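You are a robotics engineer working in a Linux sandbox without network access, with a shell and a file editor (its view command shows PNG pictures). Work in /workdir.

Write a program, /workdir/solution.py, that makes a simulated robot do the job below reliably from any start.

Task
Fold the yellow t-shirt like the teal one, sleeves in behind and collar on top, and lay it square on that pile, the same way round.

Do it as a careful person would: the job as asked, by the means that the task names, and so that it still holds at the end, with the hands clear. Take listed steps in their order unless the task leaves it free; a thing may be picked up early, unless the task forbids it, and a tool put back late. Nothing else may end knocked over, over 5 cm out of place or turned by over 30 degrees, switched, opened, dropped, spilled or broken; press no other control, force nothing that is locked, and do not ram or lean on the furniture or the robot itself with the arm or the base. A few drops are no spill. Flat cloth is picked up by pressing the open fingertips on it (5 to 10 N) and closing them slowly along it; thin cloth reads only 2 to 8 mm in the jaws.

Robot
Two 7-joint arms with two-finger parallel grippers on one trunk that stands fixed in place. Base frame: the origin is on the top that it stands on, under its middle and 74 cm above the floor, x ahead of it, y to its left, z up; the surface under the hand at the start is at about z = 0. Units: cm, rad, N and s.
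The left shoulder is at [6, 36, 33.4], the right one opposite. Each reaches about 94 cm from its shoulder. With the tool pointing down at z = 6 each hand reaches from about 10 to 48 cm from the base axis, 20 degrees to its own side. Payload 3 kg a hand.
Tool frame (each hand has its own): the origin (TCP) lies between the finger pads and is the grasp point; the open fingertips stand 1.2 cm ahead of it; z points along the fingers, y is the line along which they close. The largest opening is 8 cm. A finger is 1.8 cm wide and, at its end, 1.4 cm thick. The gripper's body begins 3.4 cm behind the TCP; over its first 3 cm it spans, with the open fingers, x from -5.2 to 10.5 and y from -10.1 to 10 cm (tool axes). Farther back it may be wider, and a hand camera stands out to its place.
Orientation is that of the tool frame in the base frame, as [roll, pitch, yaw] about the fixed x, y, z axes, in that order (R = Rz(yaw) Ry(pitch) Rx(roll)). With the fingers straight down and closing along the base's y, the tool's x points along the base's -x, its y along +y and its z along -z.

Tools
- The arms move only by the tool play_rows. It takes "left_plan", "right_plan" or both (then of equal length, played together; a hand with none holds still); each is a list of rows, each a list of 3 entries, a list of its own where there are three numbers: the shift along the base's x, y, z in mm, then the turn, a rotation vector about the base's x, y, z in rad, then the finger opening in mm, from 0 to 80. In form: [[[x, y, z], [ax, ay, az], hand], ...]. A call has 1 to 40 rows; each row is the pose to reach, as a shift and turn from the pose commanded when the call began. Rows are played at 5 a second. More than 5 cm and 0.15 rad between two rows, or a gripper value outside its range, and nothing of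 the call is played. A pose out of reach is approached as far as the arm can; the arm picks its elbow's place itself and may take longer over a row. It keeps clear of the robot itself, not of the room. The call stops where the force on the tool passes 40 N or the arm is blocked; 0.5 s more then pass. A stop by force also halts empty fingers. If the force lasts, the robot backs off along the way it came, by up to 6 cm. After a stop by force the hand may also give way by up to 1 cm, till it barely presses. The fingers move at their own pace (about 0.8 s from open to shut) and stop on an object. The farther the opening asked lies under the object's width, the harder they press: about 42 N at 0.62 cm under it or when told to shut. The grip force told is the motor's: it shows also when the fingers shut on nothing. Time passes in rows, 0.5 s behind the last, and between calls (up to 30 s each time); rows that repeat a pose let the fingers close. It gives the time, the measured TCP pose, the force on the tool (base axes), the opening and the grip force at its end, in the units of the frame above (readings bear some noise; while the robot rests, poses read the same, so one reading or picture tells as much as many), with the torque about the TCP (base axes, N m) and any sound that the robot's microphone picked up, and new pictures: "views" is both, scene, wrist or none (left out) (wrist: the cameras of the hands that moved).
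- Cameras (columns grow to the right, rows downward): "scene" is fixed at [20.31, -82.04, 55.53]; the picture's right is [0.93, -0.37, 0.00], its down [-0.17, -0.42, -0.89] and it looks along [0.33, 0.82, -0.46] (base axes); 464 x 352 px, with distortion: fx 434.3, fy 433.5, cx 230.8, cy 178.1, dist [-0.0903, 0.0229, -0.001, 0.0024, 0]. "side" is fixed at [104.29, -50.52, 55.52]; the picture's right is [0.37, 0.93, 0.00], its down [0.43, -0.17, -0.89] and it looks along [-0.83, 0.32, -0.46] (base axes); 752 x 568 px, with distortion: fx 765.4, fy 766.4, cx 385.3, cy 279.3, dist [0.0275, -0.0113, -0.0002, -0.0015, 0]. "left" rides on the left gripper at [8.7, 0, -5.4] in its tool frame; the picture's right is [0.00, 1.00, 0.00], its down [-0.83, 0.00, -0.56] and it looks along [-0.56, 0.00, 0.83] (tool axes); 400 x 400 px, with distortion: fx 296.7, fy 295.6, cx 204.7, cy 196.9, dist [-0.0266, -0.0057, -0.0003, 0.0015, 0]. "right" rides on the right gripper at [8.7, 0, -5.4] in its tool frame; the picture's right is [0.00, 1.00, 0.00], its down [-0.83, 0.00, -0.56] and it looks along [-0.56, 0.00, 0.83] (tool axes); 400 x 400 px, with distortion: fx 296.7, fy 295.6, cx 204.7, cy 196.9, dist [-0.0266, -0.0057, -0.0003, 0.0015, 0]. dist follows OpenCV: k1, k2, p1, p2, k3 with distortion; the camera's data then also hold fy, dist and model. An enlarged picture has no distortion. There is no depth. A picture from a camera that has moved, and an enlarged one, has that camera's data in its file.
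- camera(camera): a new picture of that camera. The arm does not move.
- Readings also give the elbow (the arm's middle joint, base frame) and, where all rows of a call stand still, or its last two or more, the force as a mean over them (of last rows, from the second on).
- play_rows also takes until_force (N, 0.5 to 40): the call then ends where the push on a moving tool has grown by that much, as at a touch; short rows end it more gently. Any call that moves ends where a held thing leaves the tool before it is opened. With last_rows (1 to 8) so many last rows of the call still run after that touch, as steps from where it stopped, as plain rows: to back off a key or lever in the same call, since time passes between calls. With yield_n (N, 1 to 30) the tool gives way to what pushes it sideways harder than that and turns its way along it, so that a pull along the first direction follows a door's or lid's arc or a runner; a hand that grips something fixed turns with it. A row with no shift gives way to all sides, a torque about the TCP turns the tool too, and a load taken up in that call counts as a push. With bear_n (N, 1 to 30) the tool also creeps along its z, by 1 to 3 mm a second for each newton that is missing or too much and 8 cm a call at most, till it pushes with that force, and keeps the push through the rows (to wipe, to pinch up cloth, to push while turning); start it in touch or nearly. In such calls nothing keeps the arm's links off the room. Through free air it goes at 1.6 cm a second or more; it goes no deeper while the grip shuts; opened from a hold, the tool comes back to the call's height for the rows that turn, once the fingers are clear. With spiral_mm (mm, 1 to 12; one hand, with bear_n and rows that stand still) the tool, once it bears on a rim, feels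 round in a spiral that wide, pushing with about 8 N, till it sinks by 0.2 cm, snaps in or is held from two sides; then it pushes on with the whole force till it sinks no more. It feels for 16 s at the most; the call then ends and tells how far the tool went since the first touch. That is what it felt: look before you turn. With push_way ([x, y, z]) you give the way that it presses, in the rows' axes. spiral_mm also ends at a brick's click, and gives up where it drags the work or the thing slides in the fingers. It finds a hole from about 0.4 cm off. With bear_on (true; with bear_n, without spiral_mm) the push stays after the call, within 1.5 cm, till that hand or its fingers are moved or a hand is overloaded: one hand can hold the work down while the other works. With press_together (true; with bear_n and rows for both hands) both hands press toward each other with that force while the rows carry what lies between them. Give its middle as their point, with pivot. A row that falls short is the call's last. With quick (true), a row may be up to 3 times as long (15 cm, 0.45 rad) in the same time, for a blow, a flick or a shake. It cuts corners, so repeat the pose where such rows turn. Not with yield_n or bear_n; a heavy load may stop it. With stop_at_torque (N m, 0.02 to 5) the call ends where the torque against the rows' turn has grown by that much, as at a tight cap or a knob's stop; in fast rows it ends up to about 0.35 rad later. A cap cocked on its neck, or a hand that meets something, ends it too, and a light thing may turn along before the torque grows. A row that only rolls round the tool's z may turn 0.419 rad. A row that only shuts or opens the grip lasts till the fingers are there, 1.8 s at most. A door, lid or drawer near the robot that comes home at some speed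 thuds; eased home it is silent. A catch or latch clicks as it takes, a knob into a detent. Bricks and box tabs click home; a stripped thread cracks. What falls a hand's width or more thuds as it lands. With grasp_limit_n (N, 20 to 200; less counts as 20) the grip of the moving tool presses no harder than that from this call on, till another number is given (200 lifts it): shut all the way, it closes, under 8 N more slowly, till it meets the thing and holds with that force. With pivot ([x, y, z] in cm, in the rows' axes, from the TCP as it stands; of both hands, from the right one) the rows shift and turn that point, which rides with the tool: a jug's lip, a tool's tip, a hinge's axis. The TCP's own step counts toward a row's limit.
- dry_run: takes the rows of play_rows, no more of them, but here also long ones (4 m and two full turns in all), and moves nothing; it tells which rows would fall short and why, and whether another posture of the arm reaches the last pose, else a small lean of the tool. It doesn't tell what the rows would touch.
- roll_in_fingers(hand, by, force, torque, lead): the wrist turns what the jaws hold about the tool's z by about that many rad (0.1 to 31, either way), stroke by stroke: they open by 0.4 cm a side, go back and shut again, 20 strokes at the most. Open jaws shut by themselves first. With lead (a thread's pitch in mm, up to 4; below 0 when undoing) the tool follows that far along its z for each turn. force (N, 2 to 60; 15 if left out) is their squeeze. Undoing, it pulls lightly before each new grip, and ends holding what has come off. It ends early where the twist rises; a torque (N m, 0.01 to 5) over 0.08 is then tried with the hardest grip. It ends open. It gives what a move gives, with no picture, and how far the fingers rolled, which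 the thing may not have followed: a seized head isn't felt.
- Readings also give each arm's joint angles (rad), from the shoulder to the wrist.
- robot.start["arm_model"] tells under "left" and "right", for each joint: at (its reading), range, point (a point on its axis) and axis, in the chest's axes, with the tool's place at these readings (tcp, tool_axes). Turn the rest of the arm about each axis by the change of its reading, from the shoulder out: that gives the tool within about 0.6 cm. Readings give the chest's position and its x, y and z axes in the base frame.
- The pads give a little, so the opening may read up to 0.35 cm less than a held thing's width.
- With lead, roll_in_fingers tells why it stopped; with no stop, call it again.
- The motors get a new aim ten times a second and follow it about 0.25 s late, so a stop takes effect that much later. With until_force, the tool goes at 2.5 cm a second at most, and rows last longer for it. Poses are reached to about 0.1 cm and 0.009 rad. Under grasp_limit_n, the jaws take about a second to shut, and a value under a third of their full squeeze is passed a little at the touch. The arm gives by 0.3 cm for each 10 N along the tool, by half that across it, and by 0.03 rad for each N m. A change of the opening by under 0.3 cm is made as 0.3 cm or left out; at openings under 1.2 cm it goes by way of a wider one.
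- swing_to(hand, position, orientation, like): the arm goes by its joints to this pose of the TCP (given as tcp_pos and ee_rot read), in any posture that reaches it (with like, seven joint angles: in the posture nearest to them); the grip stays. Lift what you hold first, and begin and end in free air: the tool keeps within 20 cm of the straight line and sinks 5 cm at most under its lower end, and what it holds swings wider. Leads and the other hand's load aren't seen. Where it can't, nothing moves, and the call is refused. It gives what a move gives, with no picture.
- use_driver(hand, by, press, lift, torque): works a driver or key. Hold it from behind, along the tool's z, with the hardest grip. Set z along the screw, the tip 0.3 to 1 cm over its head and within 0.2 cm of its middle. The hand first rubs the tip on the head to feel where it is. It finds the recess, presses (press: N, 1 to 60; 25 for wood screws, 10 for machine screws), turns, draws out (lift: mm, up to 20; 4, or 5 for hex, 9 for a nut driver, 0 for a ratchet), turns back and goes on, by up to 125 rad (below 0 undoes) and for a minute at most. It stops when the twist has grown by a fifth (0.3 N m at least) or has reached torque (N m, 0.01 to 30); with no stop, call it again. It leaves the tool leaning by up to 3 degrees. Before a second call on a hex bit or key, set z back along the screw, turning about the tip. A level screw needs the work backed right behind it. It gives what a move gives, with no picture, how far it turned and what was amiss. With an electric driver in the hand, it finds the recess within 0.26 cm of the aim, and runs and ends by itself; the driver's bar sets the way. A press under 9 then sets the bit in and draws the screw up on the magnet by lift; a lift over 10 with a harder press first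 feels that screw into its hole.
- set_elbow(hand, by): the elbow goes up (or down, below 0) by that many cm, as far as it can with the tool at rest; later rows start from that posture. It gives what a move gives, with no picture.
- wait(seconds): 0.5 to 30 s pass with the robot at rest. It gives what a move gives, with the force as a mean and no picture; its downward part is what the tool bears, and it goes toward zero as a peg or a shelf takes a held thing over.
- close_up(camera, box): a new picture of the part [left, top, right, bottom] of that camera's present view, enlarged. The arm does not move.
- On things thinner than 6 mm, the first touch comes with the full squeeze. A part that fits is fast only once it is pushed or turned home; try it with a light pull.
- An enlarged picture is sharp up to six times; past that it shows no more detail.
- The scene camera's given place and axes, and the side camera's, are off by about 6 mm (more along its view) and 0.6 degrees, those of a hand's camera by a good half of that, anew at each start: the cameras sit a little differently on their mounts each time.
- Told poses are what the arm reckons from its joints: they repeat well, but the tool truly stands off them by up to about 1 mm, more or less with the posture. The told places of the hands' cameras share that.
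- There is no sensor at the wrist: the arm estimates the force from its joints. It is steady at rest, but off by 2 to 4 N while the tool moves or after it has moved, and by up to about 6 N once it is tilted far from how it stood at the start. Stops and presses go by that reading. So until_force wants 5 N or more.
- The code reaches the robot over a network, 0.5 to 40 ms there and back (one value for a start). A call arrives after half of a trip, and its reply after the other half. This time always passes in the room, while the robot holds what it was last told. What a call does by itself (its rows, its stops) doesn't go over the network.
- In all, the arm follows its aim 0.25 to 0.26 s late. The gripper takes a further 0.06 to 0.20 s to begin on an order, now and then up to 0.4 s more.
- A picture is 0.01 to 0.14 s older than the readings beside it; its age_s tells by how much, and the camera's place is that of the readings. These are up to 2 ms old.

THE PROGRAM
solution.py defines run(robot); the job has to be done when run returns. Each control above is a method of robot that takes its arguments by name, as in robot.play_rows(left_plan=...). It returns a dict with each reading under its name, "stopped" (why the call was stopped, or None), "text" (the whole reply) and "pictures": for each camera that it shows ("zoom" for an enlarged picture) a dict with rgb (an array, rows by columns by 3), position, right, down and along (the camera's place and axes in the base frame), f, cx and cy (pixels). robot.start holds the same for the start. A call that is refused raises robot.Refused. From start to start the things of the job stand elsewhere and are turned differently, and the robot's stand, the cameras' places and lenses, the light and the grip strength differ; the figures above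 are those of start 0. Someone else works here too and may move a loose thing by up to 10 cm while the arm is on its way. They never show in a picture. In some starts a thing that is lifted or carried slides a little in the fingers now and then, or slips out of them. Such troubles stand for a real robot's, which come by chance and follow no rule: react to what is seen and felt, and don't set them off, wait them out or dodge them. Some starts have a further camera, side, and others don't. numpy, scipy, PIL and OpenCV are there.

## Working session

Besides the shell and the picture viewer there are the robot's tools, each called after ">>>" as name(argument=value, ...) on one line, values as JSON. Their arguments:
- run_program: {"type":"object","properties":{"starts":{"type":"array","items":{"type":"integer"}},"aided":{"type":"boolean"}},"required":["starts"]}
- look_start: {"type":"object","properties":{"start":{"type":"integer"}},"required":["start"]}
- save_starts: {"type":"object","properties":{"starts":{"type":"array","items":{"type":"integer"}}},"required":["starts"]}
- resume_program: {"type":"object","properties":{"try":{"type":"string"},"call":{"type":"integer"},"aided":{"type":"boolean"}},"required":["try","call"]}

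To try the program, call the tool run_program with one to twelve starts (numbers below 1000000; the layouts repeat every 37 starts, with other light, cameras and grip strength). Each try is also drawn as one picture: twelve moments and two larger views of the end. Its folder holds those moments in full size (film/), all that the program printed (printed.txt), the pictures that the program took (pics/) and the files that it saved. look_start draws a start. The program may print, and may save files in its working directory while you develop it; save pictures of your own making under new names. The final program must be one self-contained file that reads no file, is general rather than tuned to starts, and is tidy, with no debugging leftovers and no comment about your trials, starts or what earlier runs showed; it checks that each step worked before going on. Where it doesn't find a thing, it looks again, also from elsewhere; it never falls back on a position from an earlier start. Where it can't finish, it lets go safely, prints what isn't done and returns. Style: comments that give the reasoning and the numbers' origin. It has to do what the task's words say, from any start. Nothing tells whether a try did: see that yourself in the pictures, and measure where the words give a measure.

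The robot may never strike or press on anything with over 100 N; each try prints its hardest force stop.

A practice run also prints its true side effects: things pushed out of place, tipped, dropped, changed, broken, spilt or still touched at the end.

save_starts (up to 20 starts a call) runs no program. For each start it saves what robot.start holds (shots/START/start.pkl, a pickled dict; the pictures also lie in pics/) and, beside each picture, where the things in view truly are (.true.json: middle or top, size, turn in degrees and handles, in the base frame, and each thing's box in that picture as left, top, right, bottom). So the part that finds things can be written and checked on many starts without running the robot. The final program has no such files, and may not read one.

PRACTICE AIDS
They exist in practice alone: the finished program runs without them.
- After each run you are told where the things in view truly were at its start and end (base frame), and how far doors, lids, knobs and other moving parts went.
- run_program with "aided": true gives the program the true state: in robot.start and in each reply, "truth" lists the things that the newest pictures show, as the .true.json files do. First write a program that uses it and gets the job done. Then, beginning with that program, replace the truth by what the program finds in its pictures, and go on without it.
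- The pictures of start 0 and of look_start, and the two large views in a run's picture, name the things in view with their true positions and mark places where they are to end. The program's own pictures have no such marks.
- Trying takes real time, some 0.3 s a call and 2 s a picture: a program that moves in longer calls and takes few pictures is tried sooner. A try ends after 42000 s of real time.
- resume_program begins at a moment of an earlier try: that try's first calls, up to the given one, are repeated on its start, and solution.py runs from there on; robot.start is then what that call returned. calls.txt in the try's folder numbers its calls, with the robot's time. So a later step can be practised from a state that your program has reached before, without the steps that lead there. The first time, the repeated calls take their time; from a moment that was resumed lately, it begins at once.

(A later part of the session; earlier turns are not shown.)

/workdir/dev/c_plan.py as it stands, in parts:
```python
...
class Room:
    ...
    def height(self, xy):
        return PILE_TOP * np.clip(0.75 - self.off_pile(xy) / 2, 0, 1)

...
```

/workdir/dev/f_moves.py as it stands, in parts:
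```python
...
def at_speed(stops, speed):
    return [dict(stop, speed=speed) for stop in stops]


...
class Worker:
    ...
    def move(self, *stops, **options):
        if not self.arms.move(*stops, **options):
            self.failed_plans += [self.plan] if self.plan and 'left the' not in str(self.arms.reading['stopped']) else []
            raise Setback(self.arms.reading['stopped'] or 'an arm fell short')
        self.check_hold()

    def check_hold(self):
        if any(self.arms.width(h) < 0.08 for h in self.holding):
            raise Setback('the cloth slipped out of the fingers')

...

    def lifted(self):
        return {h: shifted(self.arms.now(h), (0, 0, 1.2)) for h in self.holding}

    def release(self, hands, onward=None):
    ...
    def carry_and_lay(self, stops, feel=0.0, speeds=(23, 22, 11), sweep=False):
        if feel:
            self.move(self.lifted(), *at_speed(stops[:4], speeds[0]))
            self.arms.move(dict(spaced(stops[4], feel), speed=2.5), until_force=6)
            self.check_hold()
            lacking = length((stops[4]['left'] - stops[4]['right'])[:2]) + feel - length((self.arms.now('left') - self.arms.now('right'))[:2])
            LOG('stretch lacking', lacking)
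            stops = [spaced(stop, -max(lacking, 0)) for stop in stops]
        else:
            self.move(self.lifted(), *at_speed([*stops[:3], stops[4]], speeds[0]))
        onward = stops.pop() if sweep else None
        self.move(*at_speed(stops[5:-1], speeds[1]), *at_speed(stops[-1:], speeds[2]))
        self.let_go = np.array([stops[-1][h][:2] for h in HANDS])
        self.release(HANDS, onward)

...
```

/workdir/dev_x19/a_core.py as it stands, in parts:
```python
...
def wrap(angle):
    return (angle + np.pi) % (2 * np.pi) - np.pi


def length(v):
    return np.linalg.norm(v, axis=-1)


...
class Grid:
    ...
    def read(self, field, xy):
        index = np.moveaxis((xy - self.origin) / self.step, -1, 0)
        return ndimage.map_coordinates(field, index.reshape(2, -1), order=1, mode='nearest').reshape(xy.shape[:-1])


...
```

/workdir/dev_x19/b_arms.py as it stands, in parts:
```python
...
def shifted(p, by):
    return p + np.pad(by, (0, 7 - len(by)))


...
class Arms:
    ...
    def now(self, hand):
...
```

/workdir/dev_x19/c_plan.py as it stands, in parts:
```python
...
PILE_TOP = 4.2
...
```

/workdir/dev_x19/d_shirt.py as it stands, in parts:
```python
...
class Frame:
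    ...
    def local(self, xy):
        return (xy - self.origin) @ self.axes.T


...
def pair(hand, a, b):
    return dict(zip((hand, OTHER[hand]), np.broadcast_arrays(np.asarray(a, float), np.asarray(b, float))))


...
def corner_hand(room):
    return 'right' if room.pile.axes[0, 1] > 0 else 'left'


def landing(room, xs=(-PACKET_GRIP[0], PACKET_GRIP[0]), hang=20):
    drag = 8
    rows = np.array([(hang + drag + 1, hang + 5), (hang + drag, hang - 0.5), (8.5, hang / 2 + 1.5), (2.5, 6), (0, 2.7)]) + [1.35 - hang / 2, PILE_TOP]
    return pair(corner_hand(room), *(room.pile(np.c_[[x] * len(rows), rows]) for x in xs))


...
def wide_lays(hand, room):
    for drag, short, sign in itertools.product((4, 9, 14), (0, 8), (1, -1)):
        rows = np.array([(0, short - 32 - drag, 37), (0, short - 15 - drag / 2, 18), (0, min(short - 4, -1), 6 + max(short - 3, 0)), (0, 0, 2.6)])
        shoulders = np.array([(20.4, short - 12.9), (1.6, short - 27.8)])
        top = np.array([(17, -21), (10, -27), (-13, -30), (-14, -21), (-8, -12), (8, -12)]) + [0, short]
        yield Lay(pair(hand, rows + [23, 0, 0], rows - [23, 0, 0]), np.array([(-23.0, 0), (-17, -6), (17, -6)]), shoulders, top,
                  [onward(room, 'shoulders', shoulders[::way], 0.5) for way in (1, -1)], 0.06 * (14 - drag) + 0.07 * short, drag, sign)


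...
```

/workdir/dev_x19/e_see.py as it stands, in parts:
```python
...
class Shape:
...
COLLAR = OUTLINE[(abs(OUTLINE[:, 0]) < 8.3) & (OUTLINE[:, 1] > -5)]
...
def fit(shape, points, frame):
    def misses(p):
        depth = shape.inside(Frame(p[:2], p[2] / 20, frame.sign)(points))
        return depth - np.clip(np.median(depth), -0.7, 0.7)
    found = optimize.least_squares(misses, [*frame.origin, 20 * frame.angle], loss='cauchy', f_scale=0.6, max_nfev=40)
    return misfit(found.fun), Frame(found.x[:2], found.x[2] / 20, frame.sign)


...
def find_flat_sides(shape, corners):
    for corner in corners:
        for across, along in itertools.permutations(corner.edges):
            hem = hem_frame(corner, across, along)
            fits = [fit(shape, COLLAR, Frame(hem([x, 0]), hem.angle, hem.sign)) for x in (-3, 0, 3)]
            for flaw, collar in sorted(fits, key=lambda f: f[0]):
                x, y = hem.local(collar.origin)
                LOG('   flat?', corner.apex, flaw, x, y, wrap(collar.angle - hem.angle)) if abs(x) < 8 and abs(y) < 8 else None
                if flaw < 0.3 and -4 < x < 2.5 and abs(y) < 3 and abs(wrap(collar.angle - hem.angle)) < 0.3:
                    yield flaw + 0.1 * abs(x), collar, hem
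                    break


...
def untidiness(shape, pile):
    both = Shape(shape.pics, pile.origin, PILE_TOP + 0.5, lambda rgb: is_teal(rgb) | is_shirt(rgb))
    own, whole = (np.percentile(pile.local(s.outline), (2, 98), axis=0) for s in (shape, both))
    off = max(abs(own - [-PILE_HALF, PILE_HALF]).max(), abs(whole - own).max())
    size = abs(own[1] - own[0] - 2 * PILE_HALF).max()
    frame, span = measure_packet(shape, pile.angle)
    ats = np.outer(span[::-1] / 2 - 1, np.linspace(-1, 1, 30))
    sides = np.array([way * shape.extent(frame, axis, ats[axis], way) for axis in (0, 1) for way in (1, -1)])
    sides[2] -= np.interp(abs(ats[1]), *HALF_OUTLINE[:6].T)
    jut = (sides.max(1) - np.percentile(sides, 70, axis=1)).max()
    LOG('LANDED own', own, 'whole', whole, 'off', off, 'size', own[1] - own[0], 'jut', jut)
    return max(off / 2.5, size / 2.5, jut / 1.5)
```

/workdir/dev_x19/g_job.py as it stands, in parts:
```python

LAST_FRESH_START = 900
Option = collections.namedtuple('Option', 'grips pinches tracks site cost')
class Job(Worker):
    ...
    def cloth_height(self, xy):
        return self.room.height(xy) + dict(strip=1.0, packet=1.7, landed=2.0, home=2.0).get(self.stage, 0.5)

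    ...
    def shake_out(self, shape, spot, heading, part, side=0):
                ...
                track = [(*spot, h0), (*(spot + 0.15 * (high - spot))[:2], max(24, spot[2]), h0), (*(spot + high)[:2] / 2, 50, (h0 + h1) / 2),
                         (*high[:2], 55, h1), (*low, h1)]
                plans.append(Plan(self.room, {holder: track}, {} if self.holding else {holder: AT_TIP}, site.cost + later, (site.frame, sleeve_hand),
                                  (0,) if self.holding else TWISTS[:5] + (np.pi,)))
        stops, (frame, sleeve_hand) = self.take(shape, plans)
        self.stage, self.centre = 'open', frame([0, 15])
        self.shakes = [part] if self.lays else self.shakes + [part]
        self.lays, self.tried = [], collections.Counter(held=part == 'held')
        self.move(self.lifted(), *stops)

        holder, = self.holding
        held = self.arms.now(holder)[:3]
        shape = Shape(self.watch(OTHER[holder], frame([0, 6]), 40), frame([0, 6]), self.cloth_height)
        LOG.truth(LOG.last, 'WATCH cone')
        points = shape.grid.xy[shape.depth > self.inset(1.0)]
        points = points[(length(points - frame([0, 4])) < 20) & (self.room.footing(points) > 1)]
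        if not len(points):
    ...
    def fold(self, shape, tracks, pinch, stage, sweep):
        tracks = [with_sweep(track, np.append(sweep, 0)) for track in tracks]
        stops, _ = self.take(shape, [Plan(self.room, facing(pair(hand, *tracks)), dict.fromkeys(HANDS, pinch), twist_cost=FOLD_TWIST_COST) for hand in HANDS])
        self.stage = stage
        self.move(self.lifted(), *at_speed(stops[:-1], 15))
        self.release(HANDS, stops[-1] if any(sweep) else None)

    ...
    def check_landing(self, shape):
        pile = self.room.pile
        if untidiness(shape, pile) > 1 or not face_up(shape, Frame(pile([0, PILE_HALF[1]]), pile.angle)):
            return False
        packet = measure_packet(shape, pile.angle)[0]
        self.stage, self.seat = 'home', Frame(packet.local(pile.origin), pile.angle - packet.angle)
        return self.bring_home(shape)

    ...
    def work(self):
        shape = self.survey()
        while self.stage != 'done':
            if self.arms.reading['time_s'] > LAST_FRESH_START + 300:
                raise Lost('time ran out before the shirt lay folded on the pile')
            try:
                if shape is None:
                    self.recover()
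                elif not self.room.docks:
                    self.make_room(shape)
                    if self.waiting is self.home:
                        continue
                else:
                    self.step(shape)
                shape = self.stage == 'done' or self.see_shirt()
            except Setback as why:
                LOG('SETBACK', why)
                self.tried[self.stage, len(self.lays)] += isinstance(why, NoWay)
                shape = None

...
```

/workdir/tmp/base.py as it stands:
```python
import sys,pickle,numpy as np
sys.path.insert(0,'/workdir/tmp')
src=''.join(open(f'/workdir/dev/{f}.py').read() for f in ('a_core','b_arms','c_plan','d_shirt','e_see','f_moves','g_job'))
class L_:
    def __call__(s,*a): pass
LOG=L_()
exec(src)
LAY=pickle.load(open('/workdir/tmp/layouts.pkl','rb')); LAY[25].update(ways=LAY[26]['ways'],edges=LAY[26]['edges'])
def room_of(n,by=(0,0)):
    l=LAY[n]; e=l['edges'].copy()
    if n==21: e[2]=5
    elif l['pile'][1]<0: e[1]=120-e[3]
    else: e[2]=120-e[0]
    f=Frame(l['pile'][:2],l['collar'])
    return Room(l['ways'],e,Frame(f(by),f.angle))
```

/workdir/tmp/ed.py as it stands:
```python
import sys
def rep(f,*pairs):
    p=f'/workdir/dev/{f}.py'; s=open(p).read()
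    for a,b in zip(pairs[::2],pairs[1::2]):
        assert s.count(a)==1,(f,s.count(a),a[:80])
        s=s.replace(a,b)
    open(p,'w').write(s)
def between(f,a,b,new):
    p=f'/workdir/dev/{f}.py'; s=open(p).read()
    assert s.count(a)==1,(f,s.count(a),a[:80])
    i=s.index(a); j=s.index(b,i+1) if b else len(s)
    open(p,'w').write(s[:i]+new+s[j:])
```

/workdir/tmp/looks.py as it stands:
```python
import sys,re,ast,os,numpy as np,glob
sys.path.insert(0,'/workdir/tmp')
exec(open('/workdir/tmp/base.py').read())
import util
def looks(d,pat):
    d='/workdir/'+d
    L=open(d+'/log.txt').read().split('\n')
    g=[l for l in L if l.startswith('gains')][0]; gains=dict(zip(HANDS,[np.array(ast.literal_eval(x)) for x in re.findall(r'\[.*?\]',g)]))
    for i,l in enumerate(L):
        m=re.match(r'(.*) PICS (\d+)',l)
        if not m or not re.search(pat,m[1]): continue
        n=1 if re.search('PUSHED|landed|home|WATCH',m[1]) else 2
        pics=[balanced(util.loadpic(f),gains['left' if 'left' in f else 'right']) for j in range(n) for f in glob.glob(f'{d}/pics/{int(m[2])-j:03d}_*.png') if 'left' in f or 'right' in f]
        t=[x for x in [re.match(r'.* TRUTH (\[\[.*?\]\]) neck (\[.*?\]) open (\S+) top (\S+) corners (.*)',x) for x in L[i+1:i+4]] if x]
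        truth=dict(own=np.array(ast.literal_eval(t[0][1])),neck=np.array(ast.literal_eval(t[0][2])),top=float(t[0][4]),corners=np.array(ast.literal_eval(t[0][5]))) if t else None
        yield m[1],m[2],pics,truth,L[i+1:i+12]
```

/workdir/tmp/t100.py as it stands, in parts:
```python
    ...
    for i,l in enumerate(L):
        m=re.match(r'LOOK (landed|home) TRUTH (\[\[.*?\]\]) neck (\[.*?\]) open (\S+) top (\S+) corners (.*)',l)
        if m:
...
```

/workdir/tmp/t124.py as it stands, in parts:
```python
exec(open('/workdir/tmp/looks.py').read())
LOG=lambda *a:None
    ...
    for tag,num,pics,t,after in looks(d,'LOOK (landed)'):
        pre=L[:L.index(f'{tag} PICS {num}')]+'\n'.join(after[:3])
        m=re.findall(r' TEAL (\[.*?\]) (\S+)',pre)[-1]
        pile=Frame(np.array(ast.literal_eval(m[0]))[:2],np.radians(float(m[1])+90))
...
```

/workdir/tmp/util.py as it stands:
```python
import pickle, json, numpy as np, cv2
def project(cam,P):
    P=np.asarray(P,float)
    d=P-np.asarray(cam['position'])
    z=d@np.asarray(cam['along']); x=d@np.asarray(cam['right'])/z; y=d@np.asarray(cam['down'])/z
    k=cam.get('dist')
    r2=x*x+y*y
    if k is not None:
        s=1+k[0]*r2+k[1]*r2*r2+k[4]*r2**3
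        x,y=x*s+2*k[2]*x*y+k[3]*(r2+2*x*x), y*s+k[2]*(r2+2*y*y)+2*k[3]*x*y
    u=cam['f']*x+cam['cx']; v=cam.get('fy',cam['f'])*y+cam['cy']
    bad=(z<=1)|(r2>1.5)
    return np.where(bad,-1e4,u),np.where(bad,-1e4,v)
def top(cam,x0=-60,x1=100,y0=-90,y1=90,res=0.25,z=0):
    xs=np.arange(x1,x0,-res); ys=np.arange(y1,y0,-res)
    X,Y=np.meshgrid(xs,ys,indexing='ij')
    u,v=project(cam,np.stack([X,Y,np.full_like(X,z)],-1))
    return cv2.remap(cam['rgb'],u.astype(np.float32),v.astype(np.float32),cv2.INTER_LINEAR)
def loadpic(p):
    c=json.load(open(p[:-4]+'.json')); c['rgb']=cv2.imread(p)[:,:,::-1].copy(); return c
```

```bash
cd /workdir; HALF=36 python tmp/watch.py 'LOOK (open|side)' 8 200 runs/031_start261 runs/031_start272 runs/031_start264 runs/030_start235; for s in 031_start261 031_start272 031_start264 030_start235; do echo == $s; awk '/^m[0-9]+ t=/{t=$2} /^(waiting|CONE|WIDE|END LAY|SIDE|TRANSFER|SETBACK|END |FAILED|LANDED|half-laid|strip collar|REPINCH|HOME|PUSH |tops|  limit)/{print t, $0}' runs/$s/log.txt | cut -c1-150; done
```

```text
== 031_start261
t=5.2 waiting [0.0, 0.0] 25.81
t=5.2 waiting [-30.0, -0.0] 15.6
t=5.2 waiting [12.0, 0.0] 13.09
t=40.9 PUSH left [12.0, 0.0] lean 0.0 yaw 1.57 at [-10.15, -0.0]
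t=53.5 tops [] corners [(1.25, [15.8, 25.3]), (1.26, [22.1, 18.4]), (1.29, [35.0, 38.2]), (1.3, [19.7, 42.6])]
t=53.5 CONE [32.79, 37.76] lobe 0 0
t=90.7 WIDE [24.7, 17.36] 150 -1 sleeve hand right laycost 0.0
t=109.3 tops [] corners [(0.39, [42.7, -10.9]), (0.4, [56.2, 15.2]), (1.79, [14.6, -2.5]), (2.24, [36.5, 37.4])]
t=109.3   limit hem 5.2 2.96
t=124.9 END LAY hem [33.36, 6.77] 310 drag 11
t=146.8 tops [] corners [(0.2, [31.3, 35.0]), (0.23, [5.8, 14.4]), (0.84, [54.0, 6.0]), (0.98, [19.1, -11.5])]
t=158.3 SIDE berth [26.0, -6.0] 230 1 drag 9 last True
t=158.9 SETBACK stopped in row 1 (left hand): the force on the tool passed its limit at 40 N (the readings are from after the stop); the commanded pos
t=169.6 tops [] corners [(0.21, [6.9, 15.9]), (0.32, [31.3, 34.8]), (0.87, [54.3, 5.8]), (1.0, [19.0, -11.0])]
t=169.6 CONE [8.75, 15.62] hem 0
t=180.8 REPINCH ['left'] [0.0]
t=206.9 WIDE [24.7, 17.36] 150 -1 sleeve hand right laycost 0.0
t=225.4 tops [(0.33, -1)] corners [(0.52, [51.3, 7.3]), (1.15, [12.5, -3.5]), (1.47, [37.0, 38.7]), (1.72, [16.6, -8.6])]
t=225.4   limit shoulders 4.88 2.7
t=241.6 REPINCH ['left'] [0.0]
t=250.2 END LAY shoulders [25.0, 9.73] 120 drag 11
t=275.6 tops [] corners [(0.3, [27.0, -17.0]), (0.38, [42.5, -3.4]), (0.84, [25.8, 30.9]), (1.15, [3.5, 19.0])]
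t=275.6 CONE [27.14, -15.22] hem 0
t=310.3 WIDE [24.7, 17.36] 150 -1 sleeve hand right laycost 0.0
t=329.0 tops [(0.21, -1)] corners [(0.41, [50.8, 6.6]), (1.01, [11.6, -3.2]), (1.51, [16.7, -8.2])]
t=329.0   limit shoulders 4.88 2.74
t=342.5 END LAY shoulders [25.0, 9.73] 120 drag 11
t=344.6 SETBACK an arm fell short
t=354.1 tops [] corners [(0.5, [50.0, 3.5]), (1.38, [13.1, -6.2]), (2.0, [36.7, 35.2])]
t=354.1 CONE [48.34, 3.88] hem 0
t=382.6 WIDE [24.7, 17.36] 150 -1 sleeve hand right laycost 0.0
t=402.1 END capped
== 031_start272
t=4.8 waiting [0.0, 0.0] 20.23
t=4.8 waiting [-30.0, -0.0] 10.43
t=4.8 waiting [15.0, 0.0] 6.84
t=40.4 PUSH left [15.0, 0.0] lean 0.0 yaw 1.57 at [-10.15, 0.0]
t=53.3 tops [] corners [(1.15, [21.9, 28.1]), (1.25, [29.0, 21.9]), (1.28, [23.7, 45.1]), (1.35, [38.4, 43.5])]
t=53.3 CONE [37.69, 41.7] lobe 0 0
t=88.1 WIDE [27.56, 26.14] 130 -1 sleeve hand right laycost 0.0
t=107.8 tops [] corners [(0.33, [55.5, 10.7]), (0.48, [32.6, -7.9]), (1.63, [46.4, 40.6]), (2.49, [11.7, 10.9])]
t=107.8 CONE [32.82, -6.0] hem 0
t=142.8 WIDE [27.56, 26.14] 130 -1 sleeve hand right laycost 0.0
t=159.8 tops [(0.35, -1), (0.54, 1)] corners [(0.74, [56.8, 9.9]), (1.27, [46.9, 39.7]), (1.5, [9.8, 12.3])]
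t=159.8 CONE [54.2, 9.65] lobe 2 0
t=189.6 WIDE [27.56, 26.14] 130 -1 sleeve hand right laycost 0.0
t=208.8 tops [(0.25, -1)] corners [(0.97, [54.2, 11.4]), (1.76, [12.1, 12.3]), (2.06, [45.2, 43.7])]
t=208.8 CONE [51.95, 11.65] lobe 4 0
t=242.0 WIDE [27.56, 26.14] 130 -1 sleeve hand right laycost 0.0
t=261.9 tops [] corners [(0.3, [38.1, -9.3]), (0.37, [58.2, 11.4]), (1.37, [45.6, 42.7]), (1.37, [7.3, 8.6])]
t=261.9 CONE [45.45, 32.65] lobe 3 0
t=290.0 WIDE [27.56, 26.14] 130 -1 sleeve hand right laycost 0.0
t=308.7 tops [] corners [(0.32, [28.8, -4.5]), (0.4, [54.2, 11.2]), (0.69, [11.9, 16.1]), (1.38, [44.3, 42.6])]
t=308.7   limit hem 8.47 2.4
t=319.1 END LAY hem [31.36, 6.77] 310 drag 11
t=338.6 tops [(0.33, 1)] corners [(0.3, [27.7, 32.7]), (0.31, [4.0, 13.3]), (0.75, [54.9, 11.3]), (0.75, [20.1, -16.8])]
t=338.6   limit shoulders 11.06 2.75
t=356.6 END LAY shoulders [25.0, 9.73] 120 drag 11
t=378.5 END capped
== 031_start264
t=4.9 waiting [0.0, 0.0] 15.27
t=4.9 waiting [-48.0, -0.0] 15.2
t=4.9 waiting [12.0, -0.0] 8.18
t=41.1 PUSH left [12.0, -0.0] lean 0.0 yaw 1.57 at [-10.15, -0.0]
t=53.6 tops [] corners [(1.16, [23.7, 41.5]), (1.27, [30.9, 35.0]), (1.29, [41.5, 56.5]), (1.35, [25.7, 59.2])]
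t=53.6 CONE [39.48, 55.62] lobe 0 0
t=85.6 WIDE [23.39, 24.24] 170 1 sleeve hand left laycost 0.0
t=102.6 tops [(0.12, 1), (0.51, -1)] corners [(0.62, [52.5, 5.1]), (0.7, [26.0, 47.0]), (1.96, [19.7, 1.3])]
t=102.6   limit shoulders 3.94 1.51
t=134.0 END LAY shoulders [30.47, 12.71] 220 drag 3
t=150.4 tops [(0.3, -1)] corners [(0.25, [38.3, 36.9]), (0.72, [36.5, -11.9]), (0.84, [7.7, 17.7]), (1.0, [56.6, 13.6])]
t=150.4 CONE [36.09, -9.92] cuff -1
t=175.9 WIDE [25.62, 24.16] 160 -1 sleeve hand right laycost 0.0
t=195.1 tops [(0.1, -1), (0.55, 1)] corners [(0.49, [59.6, 26.1]), (1.42, [32.7, 46.7]), (1.44, [16.7, 2.3])]
t=195.1   limit shoulders 3.94 1.54
t=224.4 END LAY shoulders [39.53, 19.29] 40 drag 7
t=240.2 tops [] corners [(0.77, [14.1, 18.3]), (0.85, [32.9, -4.5]), (1.49, [60.0, 5.8])]
t=240.2 CONE [15.77, 18.11] hem 0
t=271.4 WIDE [23.39, 24.24] 170 1 sleeve hand left laycost 0.0
t=289.0 tops [(0.3, 1)] corners [(0.34, [49.9, 14.9]), (0.75, [25.7, 47.9]), (2.0, [19.5, 0.5])]
t=289.0   limit shoulders 3.94 1.59
t=327.7 CONE [47.36, 15.6] cuff -1
t=352.8 WIDE [24.73, 23.14] 170 -1 sleeve hand right laycost 0.0
t=372.0 tops [] corners [(0.36, [50.9, 5.6]), (0.4, [52.7, 37.7]), (1.94, [26.3, 45.7])]
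t=372.0   limit hem 4.56 1.95
t=381.3 REPINCH ['left'] [0.0]
t=389.9 END LAY hem [33.13, 11.5] 30 drag 7
t=409.4 tops [] corners [(0.26, [4.8, 13.4]), (0.28, [18.8, -14.6]), (0.78, [30.4, 36.8]), (1.56, [48.7, -1.7])]
t=409.4   limit hem 10.36 2.23
t=426.1 END LAY hem [32.87, 18.5] 210 drag 7
t=444.7 END capped
== 030_start235
t=5.3 waiting [0.0, 0.0] 17.46
t=5.3 waiting [-30.0, 0.0] 6.46
t=41.6 PUSH left [-30.0, 0.0] lean 0.0 yaw 1.57 at [10.15, 0.0]
t=58.1 tops [] corners [(1.18, [21.7, 27.7]), (1.26, [38.9, 43.3]), (1.26, [28.8, 21.5]), (1.33, [23.4, 45.1])]
t=58.1 CONE [37.79, 41.74] lobe 0 False
t=95.5 WIDE [22.86, 24.57] 160 1 sleeve hand left laycost 0.0
t=113.5 tops [(0.17, 1), (0.52, -1)] corners [(0.55, [47.6, 0.3]), (1.48, [14.9, 2.0]), (1.62, [30.4, 46.5])]
t=128.8 REPINCH ['right'] [0.0]
t=137.5 END LAY shoulders [36.47, 19.29] 140 drag 11
t=155.0 tops [] corners [(0.38, [42.3, -6.8]), (0.41, [62.9, 16.7]), (0.82, [14.4, 19.1]), (1.01, [33.0, 41.3])]
t=165.8 REPINCH ['left'] [0.19]
t=174.5 END LAY hem [34.47, 14.71] 220 drag 3
t=193.3 tops [] corners [(0.26, [63.3, 16.5]), (0.33, [42.9, 40.5]), (0.93, [12.4, 22.4]), (1.21, [39.4, -6.7])]
t=193.3 CONE [61.39, 16.65] hem True
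t=220.0 WIDE [22.86, 24.57] 160 1 sleeve hand left laycost 0.0
t=237.0 tops [(0.17, 1)] corners [(0.57, [47.3, 7.2]), (0.94, [31.4, 48.6]), (1.69, [15.4, 1.7])]
t=251.8 END LAY shoulders [36.47, 19.29] 140 drag 11
t=273.3 tops [] corners [(0.39, [47.2, -1.6]), (0.41, [54.9, 23.6]), (1.17, [36.1, 43.1])]
t=273.3 CONE [46.39, 0.07] hem True
t=303.3 WIDE [22.86, 24.57] 160 1 sleeve hand left laycost 0.0
t=321.3 tops [(0.11, 1)] corners [(0.61, [48.7, 1.8]), (1.24, [30.6, 46.3]), (2.09, [16.3, 2.2])]
t=336.8 END LAY shoulders [36.47, 19.29] 140 drag 11
t=353.4 tops [] corners [(0.21, [43.2, -6.9]), (0.59, [61.9, 18.6]), (1.96, [19.7, 7.7])]
t=368.8 END LAY hem [34.47, 14.71] 220 drag 3
t=387.4 tops [] corners [(0.3, [63.0, 16.4]), (0.58, [42.4, 39.9]), (1.02, [37.8, -8.7]), (1.44, [16.7, 26.3])]
t=387.4 CONE [61.09, 16.53] hem True
t=422.8 WIDE [22.86, 24.57] 160 1 sleeve hand left laycost 0.0
t=441.0 tops [(0.13, 1), (0.44, -1)] corners [(0.7, [47.4, 0.6]), (1.82, [15.1, 1.7]), (1.83, [30.2, 47.0])]
t=455.5 END LAY shoulders [36.47, 19.29] 140 drag 11
t=472.5 END capped
```

View /workdir/tmp/a.png

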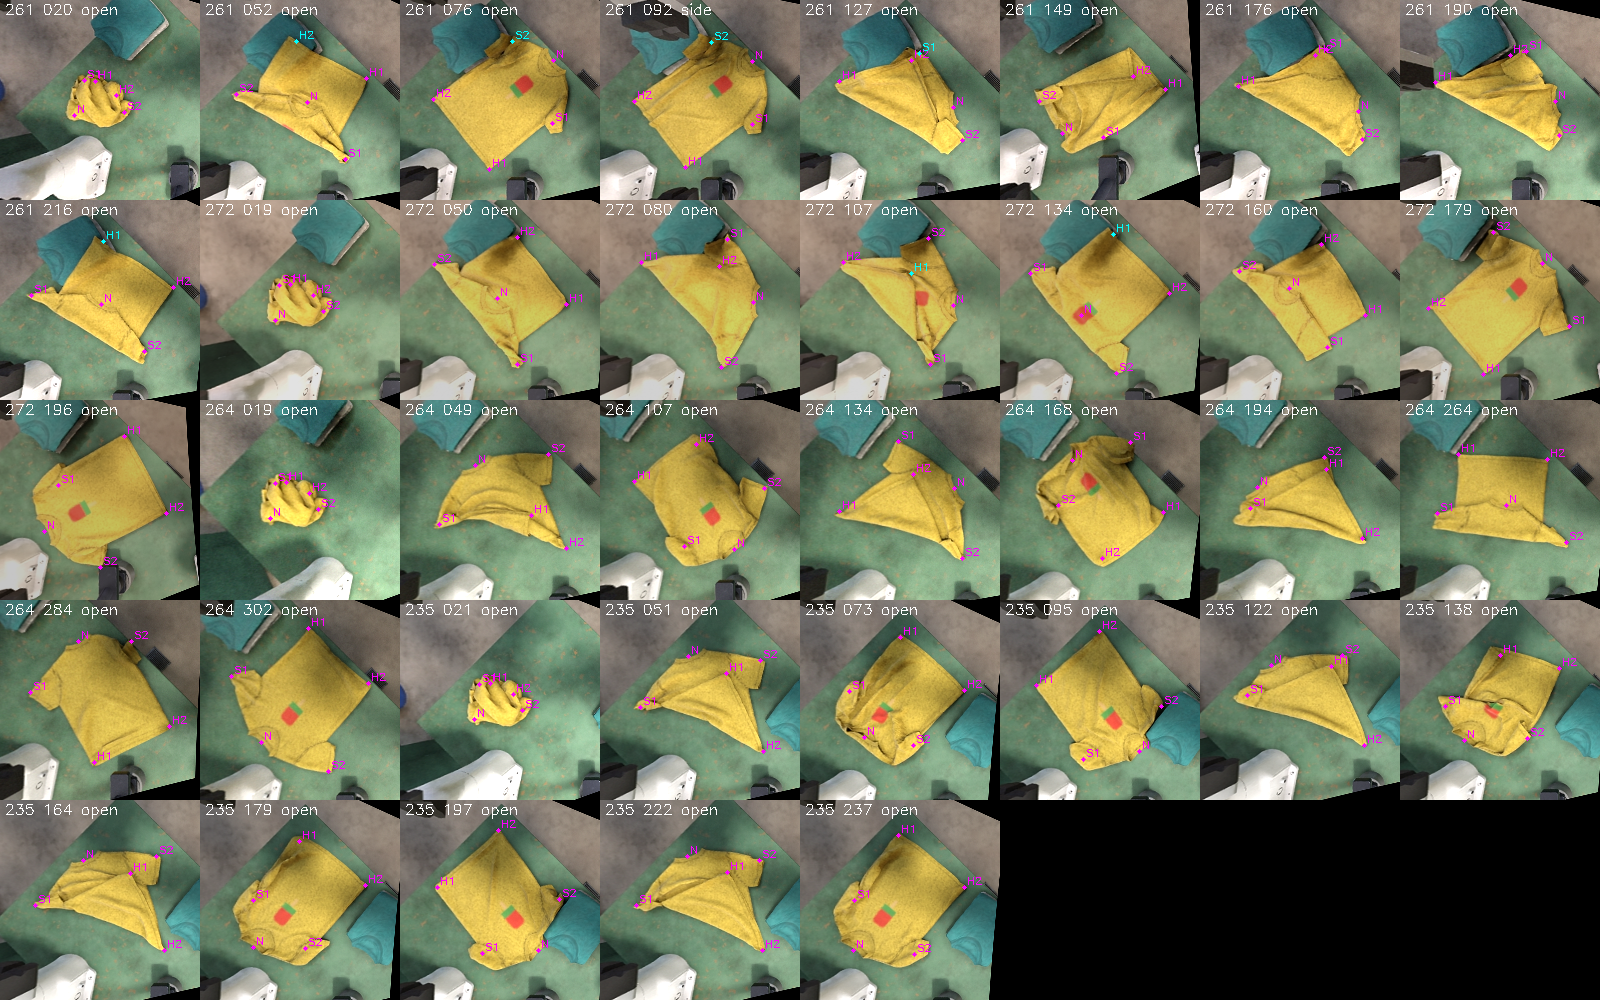

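```bash
cd /workdir; cat > tmp/e21.py <<'EOF'
import sys; sys.path.insert(0,'tmp')
from ed import *
rep('g_job',
"        return self.room.height(xy) + dict(strip=1.0, packet=1.7, landed=2.0, home=2.0).get(self.stage, 0.5)",
"        if self.stage in ('landed', 'home'):\n            return np.full(xy.shape[:-1], PILE_TOP + 1.3)\n        return self.room.height(xy) + dict(strip=1.0, packet=1.7).get(self.stage, 0.5)",
"self.move(self.lifted(), *stops)","self.lift(*stops)",
"self.move(self.lifted(), *at_speed(stops[:-1], 15))","self.lift(*at_speed(stops[:-1], 15))",
"LAST_FRESH_START = 900","LAST_FRESH_START = 800\nTIME_LIMIT = 1200",
"> LAST_FRESH_START + 300","> TIME_LIMIT",
"        if untidiness(shape, pile) > 1 or","        if untidiness(shape, pile) > (0.92 if self.arms.reading['time_s'] < LAST_FRESH_START / 2 else 1) or")
rep('f_moves',
"""    def lifted(self):
        return {h: shifted(self.arms.now(h), (0, 0, 1.2)) for h in self.holding}
""","""    def lift(self, *stops):
        clear = {h: shifted(self.arms.now(h), (0, 0, 1.2)) for h in self.holding}
        try:
            self.move(clear, *stops)
        except Setback:
            self.check_hold()
            if any(length((self.arms.now(h) - p)[:3]) > 2 for h, p in clear.items()):
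                raise
            LOG('LIFT again')
            self.move(clear, *stops)
""",
"self.move(self.lifted(), *at_speed(stops[:4], speeds[0]))","self.lift(*at_speed(stops[:4], speeds[0]))",
"self.move(self.lifted(), *at_speed([*stops[:3], stops[4]], speeds[0]))","self.lift(*at_speed([*stops[:3], stops[4]], speeds[0]))")
rep('d_shirt',
"    return pair(corner_hand(room), *(room.pile(np.c_[[x] * len(rows), rows]) for x in xs))",
"    aim = Frame(room.pile.origin, room.pile.angle - 0.045)\n    return pair(corner_hand(room), *(aim(np.c_[[x] * len(rows), rows]) for x in xs))",
"        top = np.array([(17, -21)","        hem = np.array([(15, short - 29.5), (-14, short - 29)])\n        top = np.array([(17, -21)",
"(17, -6)]), shoulders, top,","(17, -6)]), np.vstack([shoulders, hem]), top,")
rep('e_see',
"                if flaw < 0.3 and -4 < x < 2.5 and abs(y) < 3 and abs(wrap(collar.angle - hem.angle)) < 0.3:",
"                turn = abs(wrap(collar.angle - hem.angle))\n                if flaw < 0.3 and -4 < x < 2.5 and abs(y) < 3 and turn < 0.3 or flaw < 0.47 and abs(x) < 1 and abs(y) < 1.5 and turn < 0.06:",
"""    LOG('LANDED own', own, 'whole', whole, 'off', off, 'size', own[1] - own[0], 'jut', jut)
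    return max(off / 2.5, size / 2.5, jut / 1.5)""",
"""    flaw, collar = min((fit(shape, COLLAR[abs(COLLAR[:, 0]) < 7], Frame(frame([x, span[1] / 2]), frame.angle)) for x in (-3, 0, 3)), key=lambda f: f[0])
    faults = [off / 2.5, size / 2.5, jut / 1.5, flaw / 0.45, abs(frame.local(collar.origin)[0]) / 3.2,
              abs(wrap(frame.angle - pile.angle)) / 0.16, abs(wrap(collar.angle - pile.angle)) / 0.28]
    LOG('LANDED own', own, 'whole', whole, 'off', off, 'size', own[1] - own[0], 'jut', jut, 'faults', np.array(faults))
    return max(faults)""")
EOF
python tmp/e21.py
cat > tmp/t104.py <<'EOF'
exec(open('/workdir/tmp/looks.py').read())
OUT=[]
LOG=lambda *a:OUT.append(a) if a[0].startswith('LANDED') else None
for d in sys.argv[1:]:
    L=open('/workdir/'+d+'/log.txt').read()
    for tag,num,pics,t,after in looks(d,'LOOK (landed|home)'):
        pre=L[:L.index(f'{tag} PICS {num}')]+'\n'.join(after[:3])
        m=re.findall(r' TEAL (\[.*?\]) (\S+)',pre)[-1]
        pile=Frame(np.array(ast.literal_eval(m[0]))[:2],np.radians(float(m[1])+90))
        shape=Shape(pics,pile.origin,5.5)
        u=untidiness(shape,pile); a=OUT[-1]
        print(d[-7:],tag,num,'%.2f'%u,a[-1].round(2))
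EOF
python tmp/t104.py runs/030_* runs/031_*; (OMP_NUM_THREADS=1 python tmp/t111.py 1 2 5 6 8 > tmp/o1.txt &  OMP_NUM_THREADS=1 python tmp/t111.py 10 13 16 23 34 > tmp/o2.txt; wait); cat tmp/o1.txt tmp/o2.txt | cut -c1-200
```

```text
tart222 LOOK landed 144 1.20 [1.07 0.65 0.98 0.28 0.31 1.2  1.07]
tart223 LOOK landed 171 0.69 [0.4  0.69 0.49 0.25 0.12 0.28 0.22]
tart223 LOOK landed 331 0.96 [0.52 0.32 0.96 0.55 0.09 0.48 0.33]
tart223 LOOK home 343 1.02 [0.68 0.   1.02 0.54 0.05 0.43 0.4 ]
tart223 LOOK home 353 1.00 [0.78 0.07 1.   0.59 0.12 0.47 0.32]
tart225 LOOK landed 140 0.73 [0.73 0.61 0.42 0.34 0.35 0.27 0.08]
tart225 LOOK home 151 0.80 [0.8  0.55 0.49 0.38 0.44 0.35 0.13]
tart227 LOOK landed 198 1.37 [0.62 0.18 0.88 0.94 0.57 1.07 1.37]
tart229 LOOK landed 152 0.68 [0.53 0.46 0.68 0.3  0.04 0.62 0.65]
tart229 LOOK home 163 0.61 [0.45 0.45 0.57 0.25 0.1  0.58 0.61]
tart234 LOOK landed 133 0.67 [0.54 0.23 0.55 0.28 0.67 0.39 0.24]
tart234 LOOK home 144 0.68 [0.42 0.14 0.6  0.27 0.68 0.41 0.23]
tart239 LOOK landed 141 0.64 [0.22 0.13 0.64 0.26 0.03 0.41 0.49]
tart239 LOOK home 152 0.65 [0.33 0.17 0.65 0.29 0.03 0.52 0.45]
tart242 LOOK landed 153 0.49 [0.49 0.35 0.4  0.24 0.25 0.43 0.41]
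tart243 LOOK landed 472 2.73 [2.48 2.73 1.29 1.32 0.41 0.61 1.88]
tart250 LOOK landed 133 0.34 [0.34 0.2  0.29 0.16 0.08 0.06 0.03]
tart250 LOOK home 144 0.33 [0.33 0.07 0.32 0.2  0.1  0.14 0.01]
tart260 LOOK landed 160 0.88 [0.42 0.84 0.45 0.16 0.88 0.38 0.43]
tart265 LOOK landed 147 0.79 [0.46 0.59 0.35 0.23 0.04 0.66 0.79]
tart267 LOOK landed 251 1.09 [0.63 0.4  0.63 0.5  1.07 0.41 1.09]
tart267 LOOK home 263 1.15 [0.53 0.21 0.51 0.58 1.06 0.38 1.15]
tart269 LOOK landed 149 0.64 [0.25 0.3  0.64 0.18 0.18 0.29 0.17]
tart269 LOOK home 160 0.69 [0.69 0.28 0.59 0.18 0.19 0.43 0.26]
tart275 LOOK landed 177 0.79 [0.34 0.41 0.62 0.19 0.79 0.11 0.53]
tart275 LOOK home 188 0.73 [0.28 0.45 0.66 0.21 0.73 0.11 0.5 ]
tart280 LOOK landed 227 0.78 [0.64 0.49 0.78 0.18 0.25 0.1  0.15]
tart282 LOOK landed 180 0.56 [0.56 0.49 0.36 0.3  0.38 0.07 0.09]
tart293 LOOK landed 183 0.70 [0.7  0.52 0.56 0.35 0.36 0.11 0.25]
tart309 LOOK landed 159 0.76 [0.76 0.35 0.36 0.14 0.24 0.01 0.03]
tart309 LOOK home 170 0.76 [0.76 0.35 0.44 0.11 0.23 0.01 0.04]
1 edges [68. 39.] waiting [-36.  -0.] [ 28. -11.] docks [(0.0, [0, 0]), (0.5, [-9, 0]), (0.5, [-12, 0])]
     side r 4.9 [50, 26]/310- d14 | l 9.4 [36, 24]/70- d14 | l 11.9 [42, 20]/130+ d4 | r 224.8 [24, 16]/210+ d14
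     hem r 1.3 [41, 18]/330+ d11 | l 2.9 [37, 21]/220+ d11
     shoulders l 3.2 [36, 21]/150+ d11 | r 3.2 [42, 17]/330+ d3
     wide l 0.1 [26, 27]/150+ d14 | r 0.6 [24, 30]/160- d14
     19 s
1 edges [68. 39.] waiting [12.  0.] [57. 27.] docks [(0.0, [0, 0]), (0.5, [3, 0]), (0.5, [6, 0])]
     side l 6.9 [28, 8]/130- d9 | l 8.0 [36, 14]/120+ d4 | r 8.1 [26, -2]/240+ d14
     hem r 2.4 [37, 13]/320+ d11 | l 3.7 [28, -1]/240+ d3
     shoulders l 2.3 [31, 14]/130+ d11 | r 3.8 [32, 15]/30+ d3
     wide r 1.2 [26, 26]/130- d14 | l 2.2 [20, 7]/150+ d14
     19 s
2 edges [58. 40.] waiting [-30.  -0.] [ 22. -10.] docks [(0.0, [0, 0]), (0.5, [-3, 0]), (0.6, [-6, 0])]
     side r 9.0 [46, 20]/320- d4 | l 15.9 [42, 20]/120+ d9 | l 28.9 [38, 20]/110- d4 | r 57.4 [24, 20]/220+ d14
     hem r 1.9 [39, 16]/330+ d11 | l 5.0 [35, 13]/140+ d3
     shoulders r 4.2 [38, 11]/320+ d3 | l 4.7 [32, 13]/140+ d11
     wide r 2.2 [50, 28]/50+ d14 | l 2.5 [30, 20]/110+ d14
     16 s
2 edges [58. 40.] waiting [12. -0.] [52. 19.] docks [(0.0, [0, 0]), (0.5, [6, 0]), (0.5, [3, 0])]
     side l 7.1 [26, 4]/130- d14 | r 9.8 [26, 2]/290+ d14
     hem r 2.7 [31, 7]/310+ d11 | l 5.7 [29, 9]/130+ d3
     shoulders l 2.7 [27, 8]/130+ d11 | r 6.9 [33, 8]/110+ d11
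     wide r 2.9 [25, 19]/150- d14 | l 4.7 [23, 11]/160+ d14
     17 s
5 edges [83. 34.] waiting [-48.  -0.] [27. -7.] docks [(0.0, [0, 0]), (0.5, [-12, 0]), (0.5, [-9, 0])]
     side l 9.1 [46, 28]/20- d14 | r 10.2 [46, 28]/320- d14 | l 127.7 [44, 26]/130+ d9 | r 147.0 [46, 28]/170+ d14
     hem r 1.4 [45, 28]/340+ d11 | l 7.4 [41, 22]/210+ d11
     shoulders r 2.2 [48, 32]/350+ d3 | l 4.1 [34, 26]/80+ d11
     wide l 1.0 [28, 35]/150+ d14 | r 1.1 [32, 35]/140- d14
     19 s
5 edges [83. 34.] waiting [12. -0.] [65. 39.] docks [(0.0, [0, 0]), (0.5, [3, 0]), (0.6, [6, 0])]
     side l 5.4 [38, 6]/40+ d4 | r 8.3 [32, 10]/250+ d14 | l 10.6 [34, 14]/50- d14
     hem l 1.4 [33, 18]/210+ d7 | r 1.8 [33, 12]/30+ d7
     shoulders l 1.8 [24, 11]/210+ d11 | r 2.1 [40, 19]/40+ d7
     wide r 0.5 [25, 29]/150- d14 | l 0.7 [22, 31]/150+ d14
     20 s
6 edges [82. 34.] waiting [-48.  -0.] [26. -4.] docks [(0.0, [0, 0]), (0.5, [-12, 0]), (0.5, [-15, 0])]
     side r 10.8 [48, 30]/310- d14 | l 12.7 [46, 30]/10- d14 | l 130.2 [44, 26]/130+ d14 | r 180.8 [44, 30]/180+ d14
     hem r 2.4 [41, 28]/350+ d7 | l 7.6 [43, 30]/170+ d3
     shoulders r 2.9 [46, 32]/350+ d3 | l 8.1 [34, 28]/80+ d11
     wide r 1.2 [32, 37]/140- d14 | l 2.7 [28, 35]/150+ d14
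     21 s
6 edges [82. 34.] waiting [12.  0.] [67. 41.] docks [(0.0, [0, 0]), (0.5, [3, 0]), (0.7, [-3, 0])]
     side l 5.4 [40, 8]/40+ d4 | l 8.0 [36, 12]/40- d9 | r 8.4 [34, 14]/250+ d14
     hem l 1.5 [35, 22]/210+ d11 | r 1.9 [33, 12]/30+ d7
     shoulders r 1.7 [37, 24]/50+ d7 | l 2.1 [24, 11]/210+ d11
     wide l 0.5 [21, 29]/160+ d14 | r 0.5 [25, 31]/150- d14
     25 s
8 edges [68. 38.] waiting [-33.   0.] [ 26. -11.] docks [(0.0, [0, 0]), (0.5, [-6, 0]), (0.5, [-3, 0])]
     side r 5.6 [48, 26]/320- d14 | l 8.3 [50, 14]/50+ d4 | l 9.0 [38, 22]/60- d14
     hem r 1.5 [43, 22]/340+ d11 | l 1.8 [37, 21]/220+ d11
     shoulders l 1.9 [36, 19]/140+ d11 | r 3.3 [44, 23]/340+ d3
     wide l 0.8 [24, 29]/150+ d14 | r 1.1 [27, 31]/150- d14
     21 s
8 edges [68. 38.] waiting [15.  0.] [56. 26.] docks [(0.0, [0, 0]), (0.5, [6, 0]), (0.5, [3, 0])]
     side l 7.6 [28, 8]/130- d4 | r 8.3 [22, -2]/250+ d14 | l 10.7 [36, 14]/120+ d4
     hem r 2.8 [35, 11]/320+ d11 | l 6.0 [27, 12]/200+ d3
     shoulders l 2.6 [29, 12]/130+ d11 | r 4.6 [30, 15]/30+ d3
     wide r 2.0 [27, 27]/150- d14 | l 2.5 [22, 9]/150+ d14
     22 s
10 edges [82. 34.] waiting [-39.   0.] [30. -5.] docks [(0.0, [0, 0]), (0.5, [-3, 0]), (0.6, [-24, 0])]
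     side l 12.3 [46, 30]/10- d14 | r 13.0 [46, 28]/320- d14 | r 111.3 [44, 26]/190+ d14 | l 111.4 [44, 26]/130+ d14
     hem r 2.1 [41, 28]/350+ d7 | l 5.5 [35, 22]/210+ d11
     shoulders r 2.2 [48, 34]/350+ d3 | l 4.7 [34, 26]/80+ d11
     wide r 1.2 [32, 37]/140- d14 | l 1.4 [28, 35]/150+ d14
     20 s
10 edges [82. 34.] waiting [18. -0.] [63. 41.] docks [(0.0, [0, 0]), (0.6, [3, 0]), (0.6, [9, 0])]
     side r 5.3 [40, 10]/230- d4 | l 6.2 [38, 6]/40+ d4 | r 7.1 [32, 10]/240+ d14 | l 10.3 [32, 12]/70- d14
     hem r 1.6 [33, 12]/30+ d7 | l 1.7 [35, 21]/220+ d7
     shoulders l 2.0 [26, 13]/220+ d7 | r 2.5 [36, 19]/40+ d3
     wide r 0.6 [26, 29]/140- d14 | l 1.0 [22, 31]/150+ d14
     20 s
13 edges [62. 40.] waiting [-30.  -0.] [ 26. -12.] docks [(0.0, [0, 0]), (0.5, [-6, 0]), (0.5, [-3, 0])]
     side r 5.7 [48, 24]/320- d14 | l 13.8 [44, 22]/120+ d14 | l 20.0 [34, 22]/70- d14 | r 227.8 [24, 16]/210+ d14
     hem r 1.5 [39, 16]/330+ d11 | l 5.4 [29, 12]/200+ d3
     shoulders r 3.2 [42, 17]/330+ d3 | l 5.3 [36, 17]/140+ d11
     wide r 1.4 [19, 31]/150- d14 | l 1.5 [24, 23]/150+ d14
     18 s
13 edges [62. 40.] waiting [15. -0.] [56. 22.] docks [(0.0, [0, 0]), (0.5, [3, 0]), (0.5, [6, 0])]
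     side l 6.7 [28, 8]/130- d9 | r 9.2 [24, -4]/240+ d14
     hem r 2.6 [35, 11]/320+ d11 | l 5.6 [31, 9]/130+ d3
     shoulders l 2.3 [29, 10]/130+ d11 | r 6.3 [37, -2]/50+ d7
     wide r 2.3 [26, 27]/140- d14 | l 3.5 [20, 7]/150+ d14
     17 s
16 edges [68. 40.] waiting [-36.  -0.] [23. -9.] docks [(0.0, [0, 0]), (0.5, [-3, 0]), (0.6, [-9, 0])]
     side r 5.1 [50, 26]/310- d14 | l 7.7 [48, 16]/50+ d4 | l 8.2 [36, 26]/60- d14
     hem r 1.2 [41, 18]/330+ d11 | l 2.1 [37, 21]/220+ d11
     shoulders l 2.2 [36, 21]/150+ d11 | r 2.8 [44, 21]/340+ d3
     wide l 0.4 [24, 29]/150+ d14 | r 0.9 [19, 31]/170- d14
     17 s
16 edges [68. 40.] waiting [15. -0.] [59. 27.] docks [(0.0, [0, 0]), (0.5, [3, 0]), (0.6, [6, 0])]
     side l 6.6 [34, 10]/110+ d4 | l 8.3 [28, 4]/60- d14 | r 8.7 [26, 2]/260+ d14
     hem r 2.0 [35, 11]/320+ d11 | l 3.7 [31, 12]/210+ d3
     shoulders l 2.1 [28, 9]/210+ d7 | r 4.5 [39, 2]/50+ d11
     wide r 1.0 [26, 26]/130- d14 | l 2.3 [22, 7]/150+ d14
     20 s
23 edges [68. 40.] waiting [-36.  -0.] [ 27. -11.] docks [(0.0, [0, 0]), (0.5, [-9, 0]), (0.5, [-15, 0])]
     side r 4.9 [50, 26]/310- d14 | l 9.0 [38, 24]/60- d14 | l 11.3 [52, 12]/50+ d4
     hem r 1.2 [41, 18]/330+ d11 | l 2.7 [37, 21]/220+ d11
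     shoulders r 2.8 [44, 21]/340+ d3 | l 2.8 [36, 21]/150+ d11
     wide l 0.2 [24, 29]/150+ d14 | r 0.6 [24, 30]/160- d14
     24 s
23 edges [68. 40.] waiting [12. -0.] [57. 27.] docks [(0.0, [0, 0]), (0.5, [3, 0]), (0.5, [6, 0])]
     side l 7.7 [34, 10]/110+ d4 | r 8.4 [24, -4]/240+ d14 | l 8.9 [28, 4]/60- d14
     hem r 2.1 [35, 11]/320+ d11 | l 3.8 [28, -1]/240+ d3
     shoulders l 1.7 [28, 9]/210+ d11 | r 4.6 [38, 11]/320+ d3
     wide r 1.8 [26, 29]/140- d14 | l 2.8 [22, 9]/150+ d14
     24 s
34 edges [68. 34.] waiting [-33.   0.] [23. -7.] docks [(0.0, [0, 0]), (0.4, [6, 0]), (0.4, [3, 0])]
     side l 10.6 [50, 16]/50+ d4 | r 11.2 [48, 30]/310- d14 | l 11.3 [36, 26]/60- d14 | r 231.2 [42, 24]/180+ d14
     hem r 3.4 [41, 24]/340+ d11 | l 4.0 [35, 23]/220+ d11
     shoulders r 2.6 [37, 24]/60+ d7 | l 4.7 [36, 19]/150+ d11
     wide l 1.3 [26, 30]/140+ d14 | r 1.3 [25, 33]/150- d14
     22 s
34 edges [68. 34.] waiting [15. -0.] [54. 29.] docks [(0.0, [0, 0]), (0.1, [9, 0]), (0.1, [6, 0])]
     side r 11.2 [24, 0]/240+ d14 | r 11.4 [32, 0]/220- d9 | l 12.6 [28, 2]/60- d14
     hem r 5.7 [29, 8]/20+ d11 | l 6.7 [24, 1]/240+ d3
     shoulders l 3.0 [24, 11]/210+ d11 | r 8.2 [31, 6]/70+ d7
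     wide r 2.0 [23, 29]/150- d14 | l 4.8 [24, 29]/150+ d14
     22 s
```

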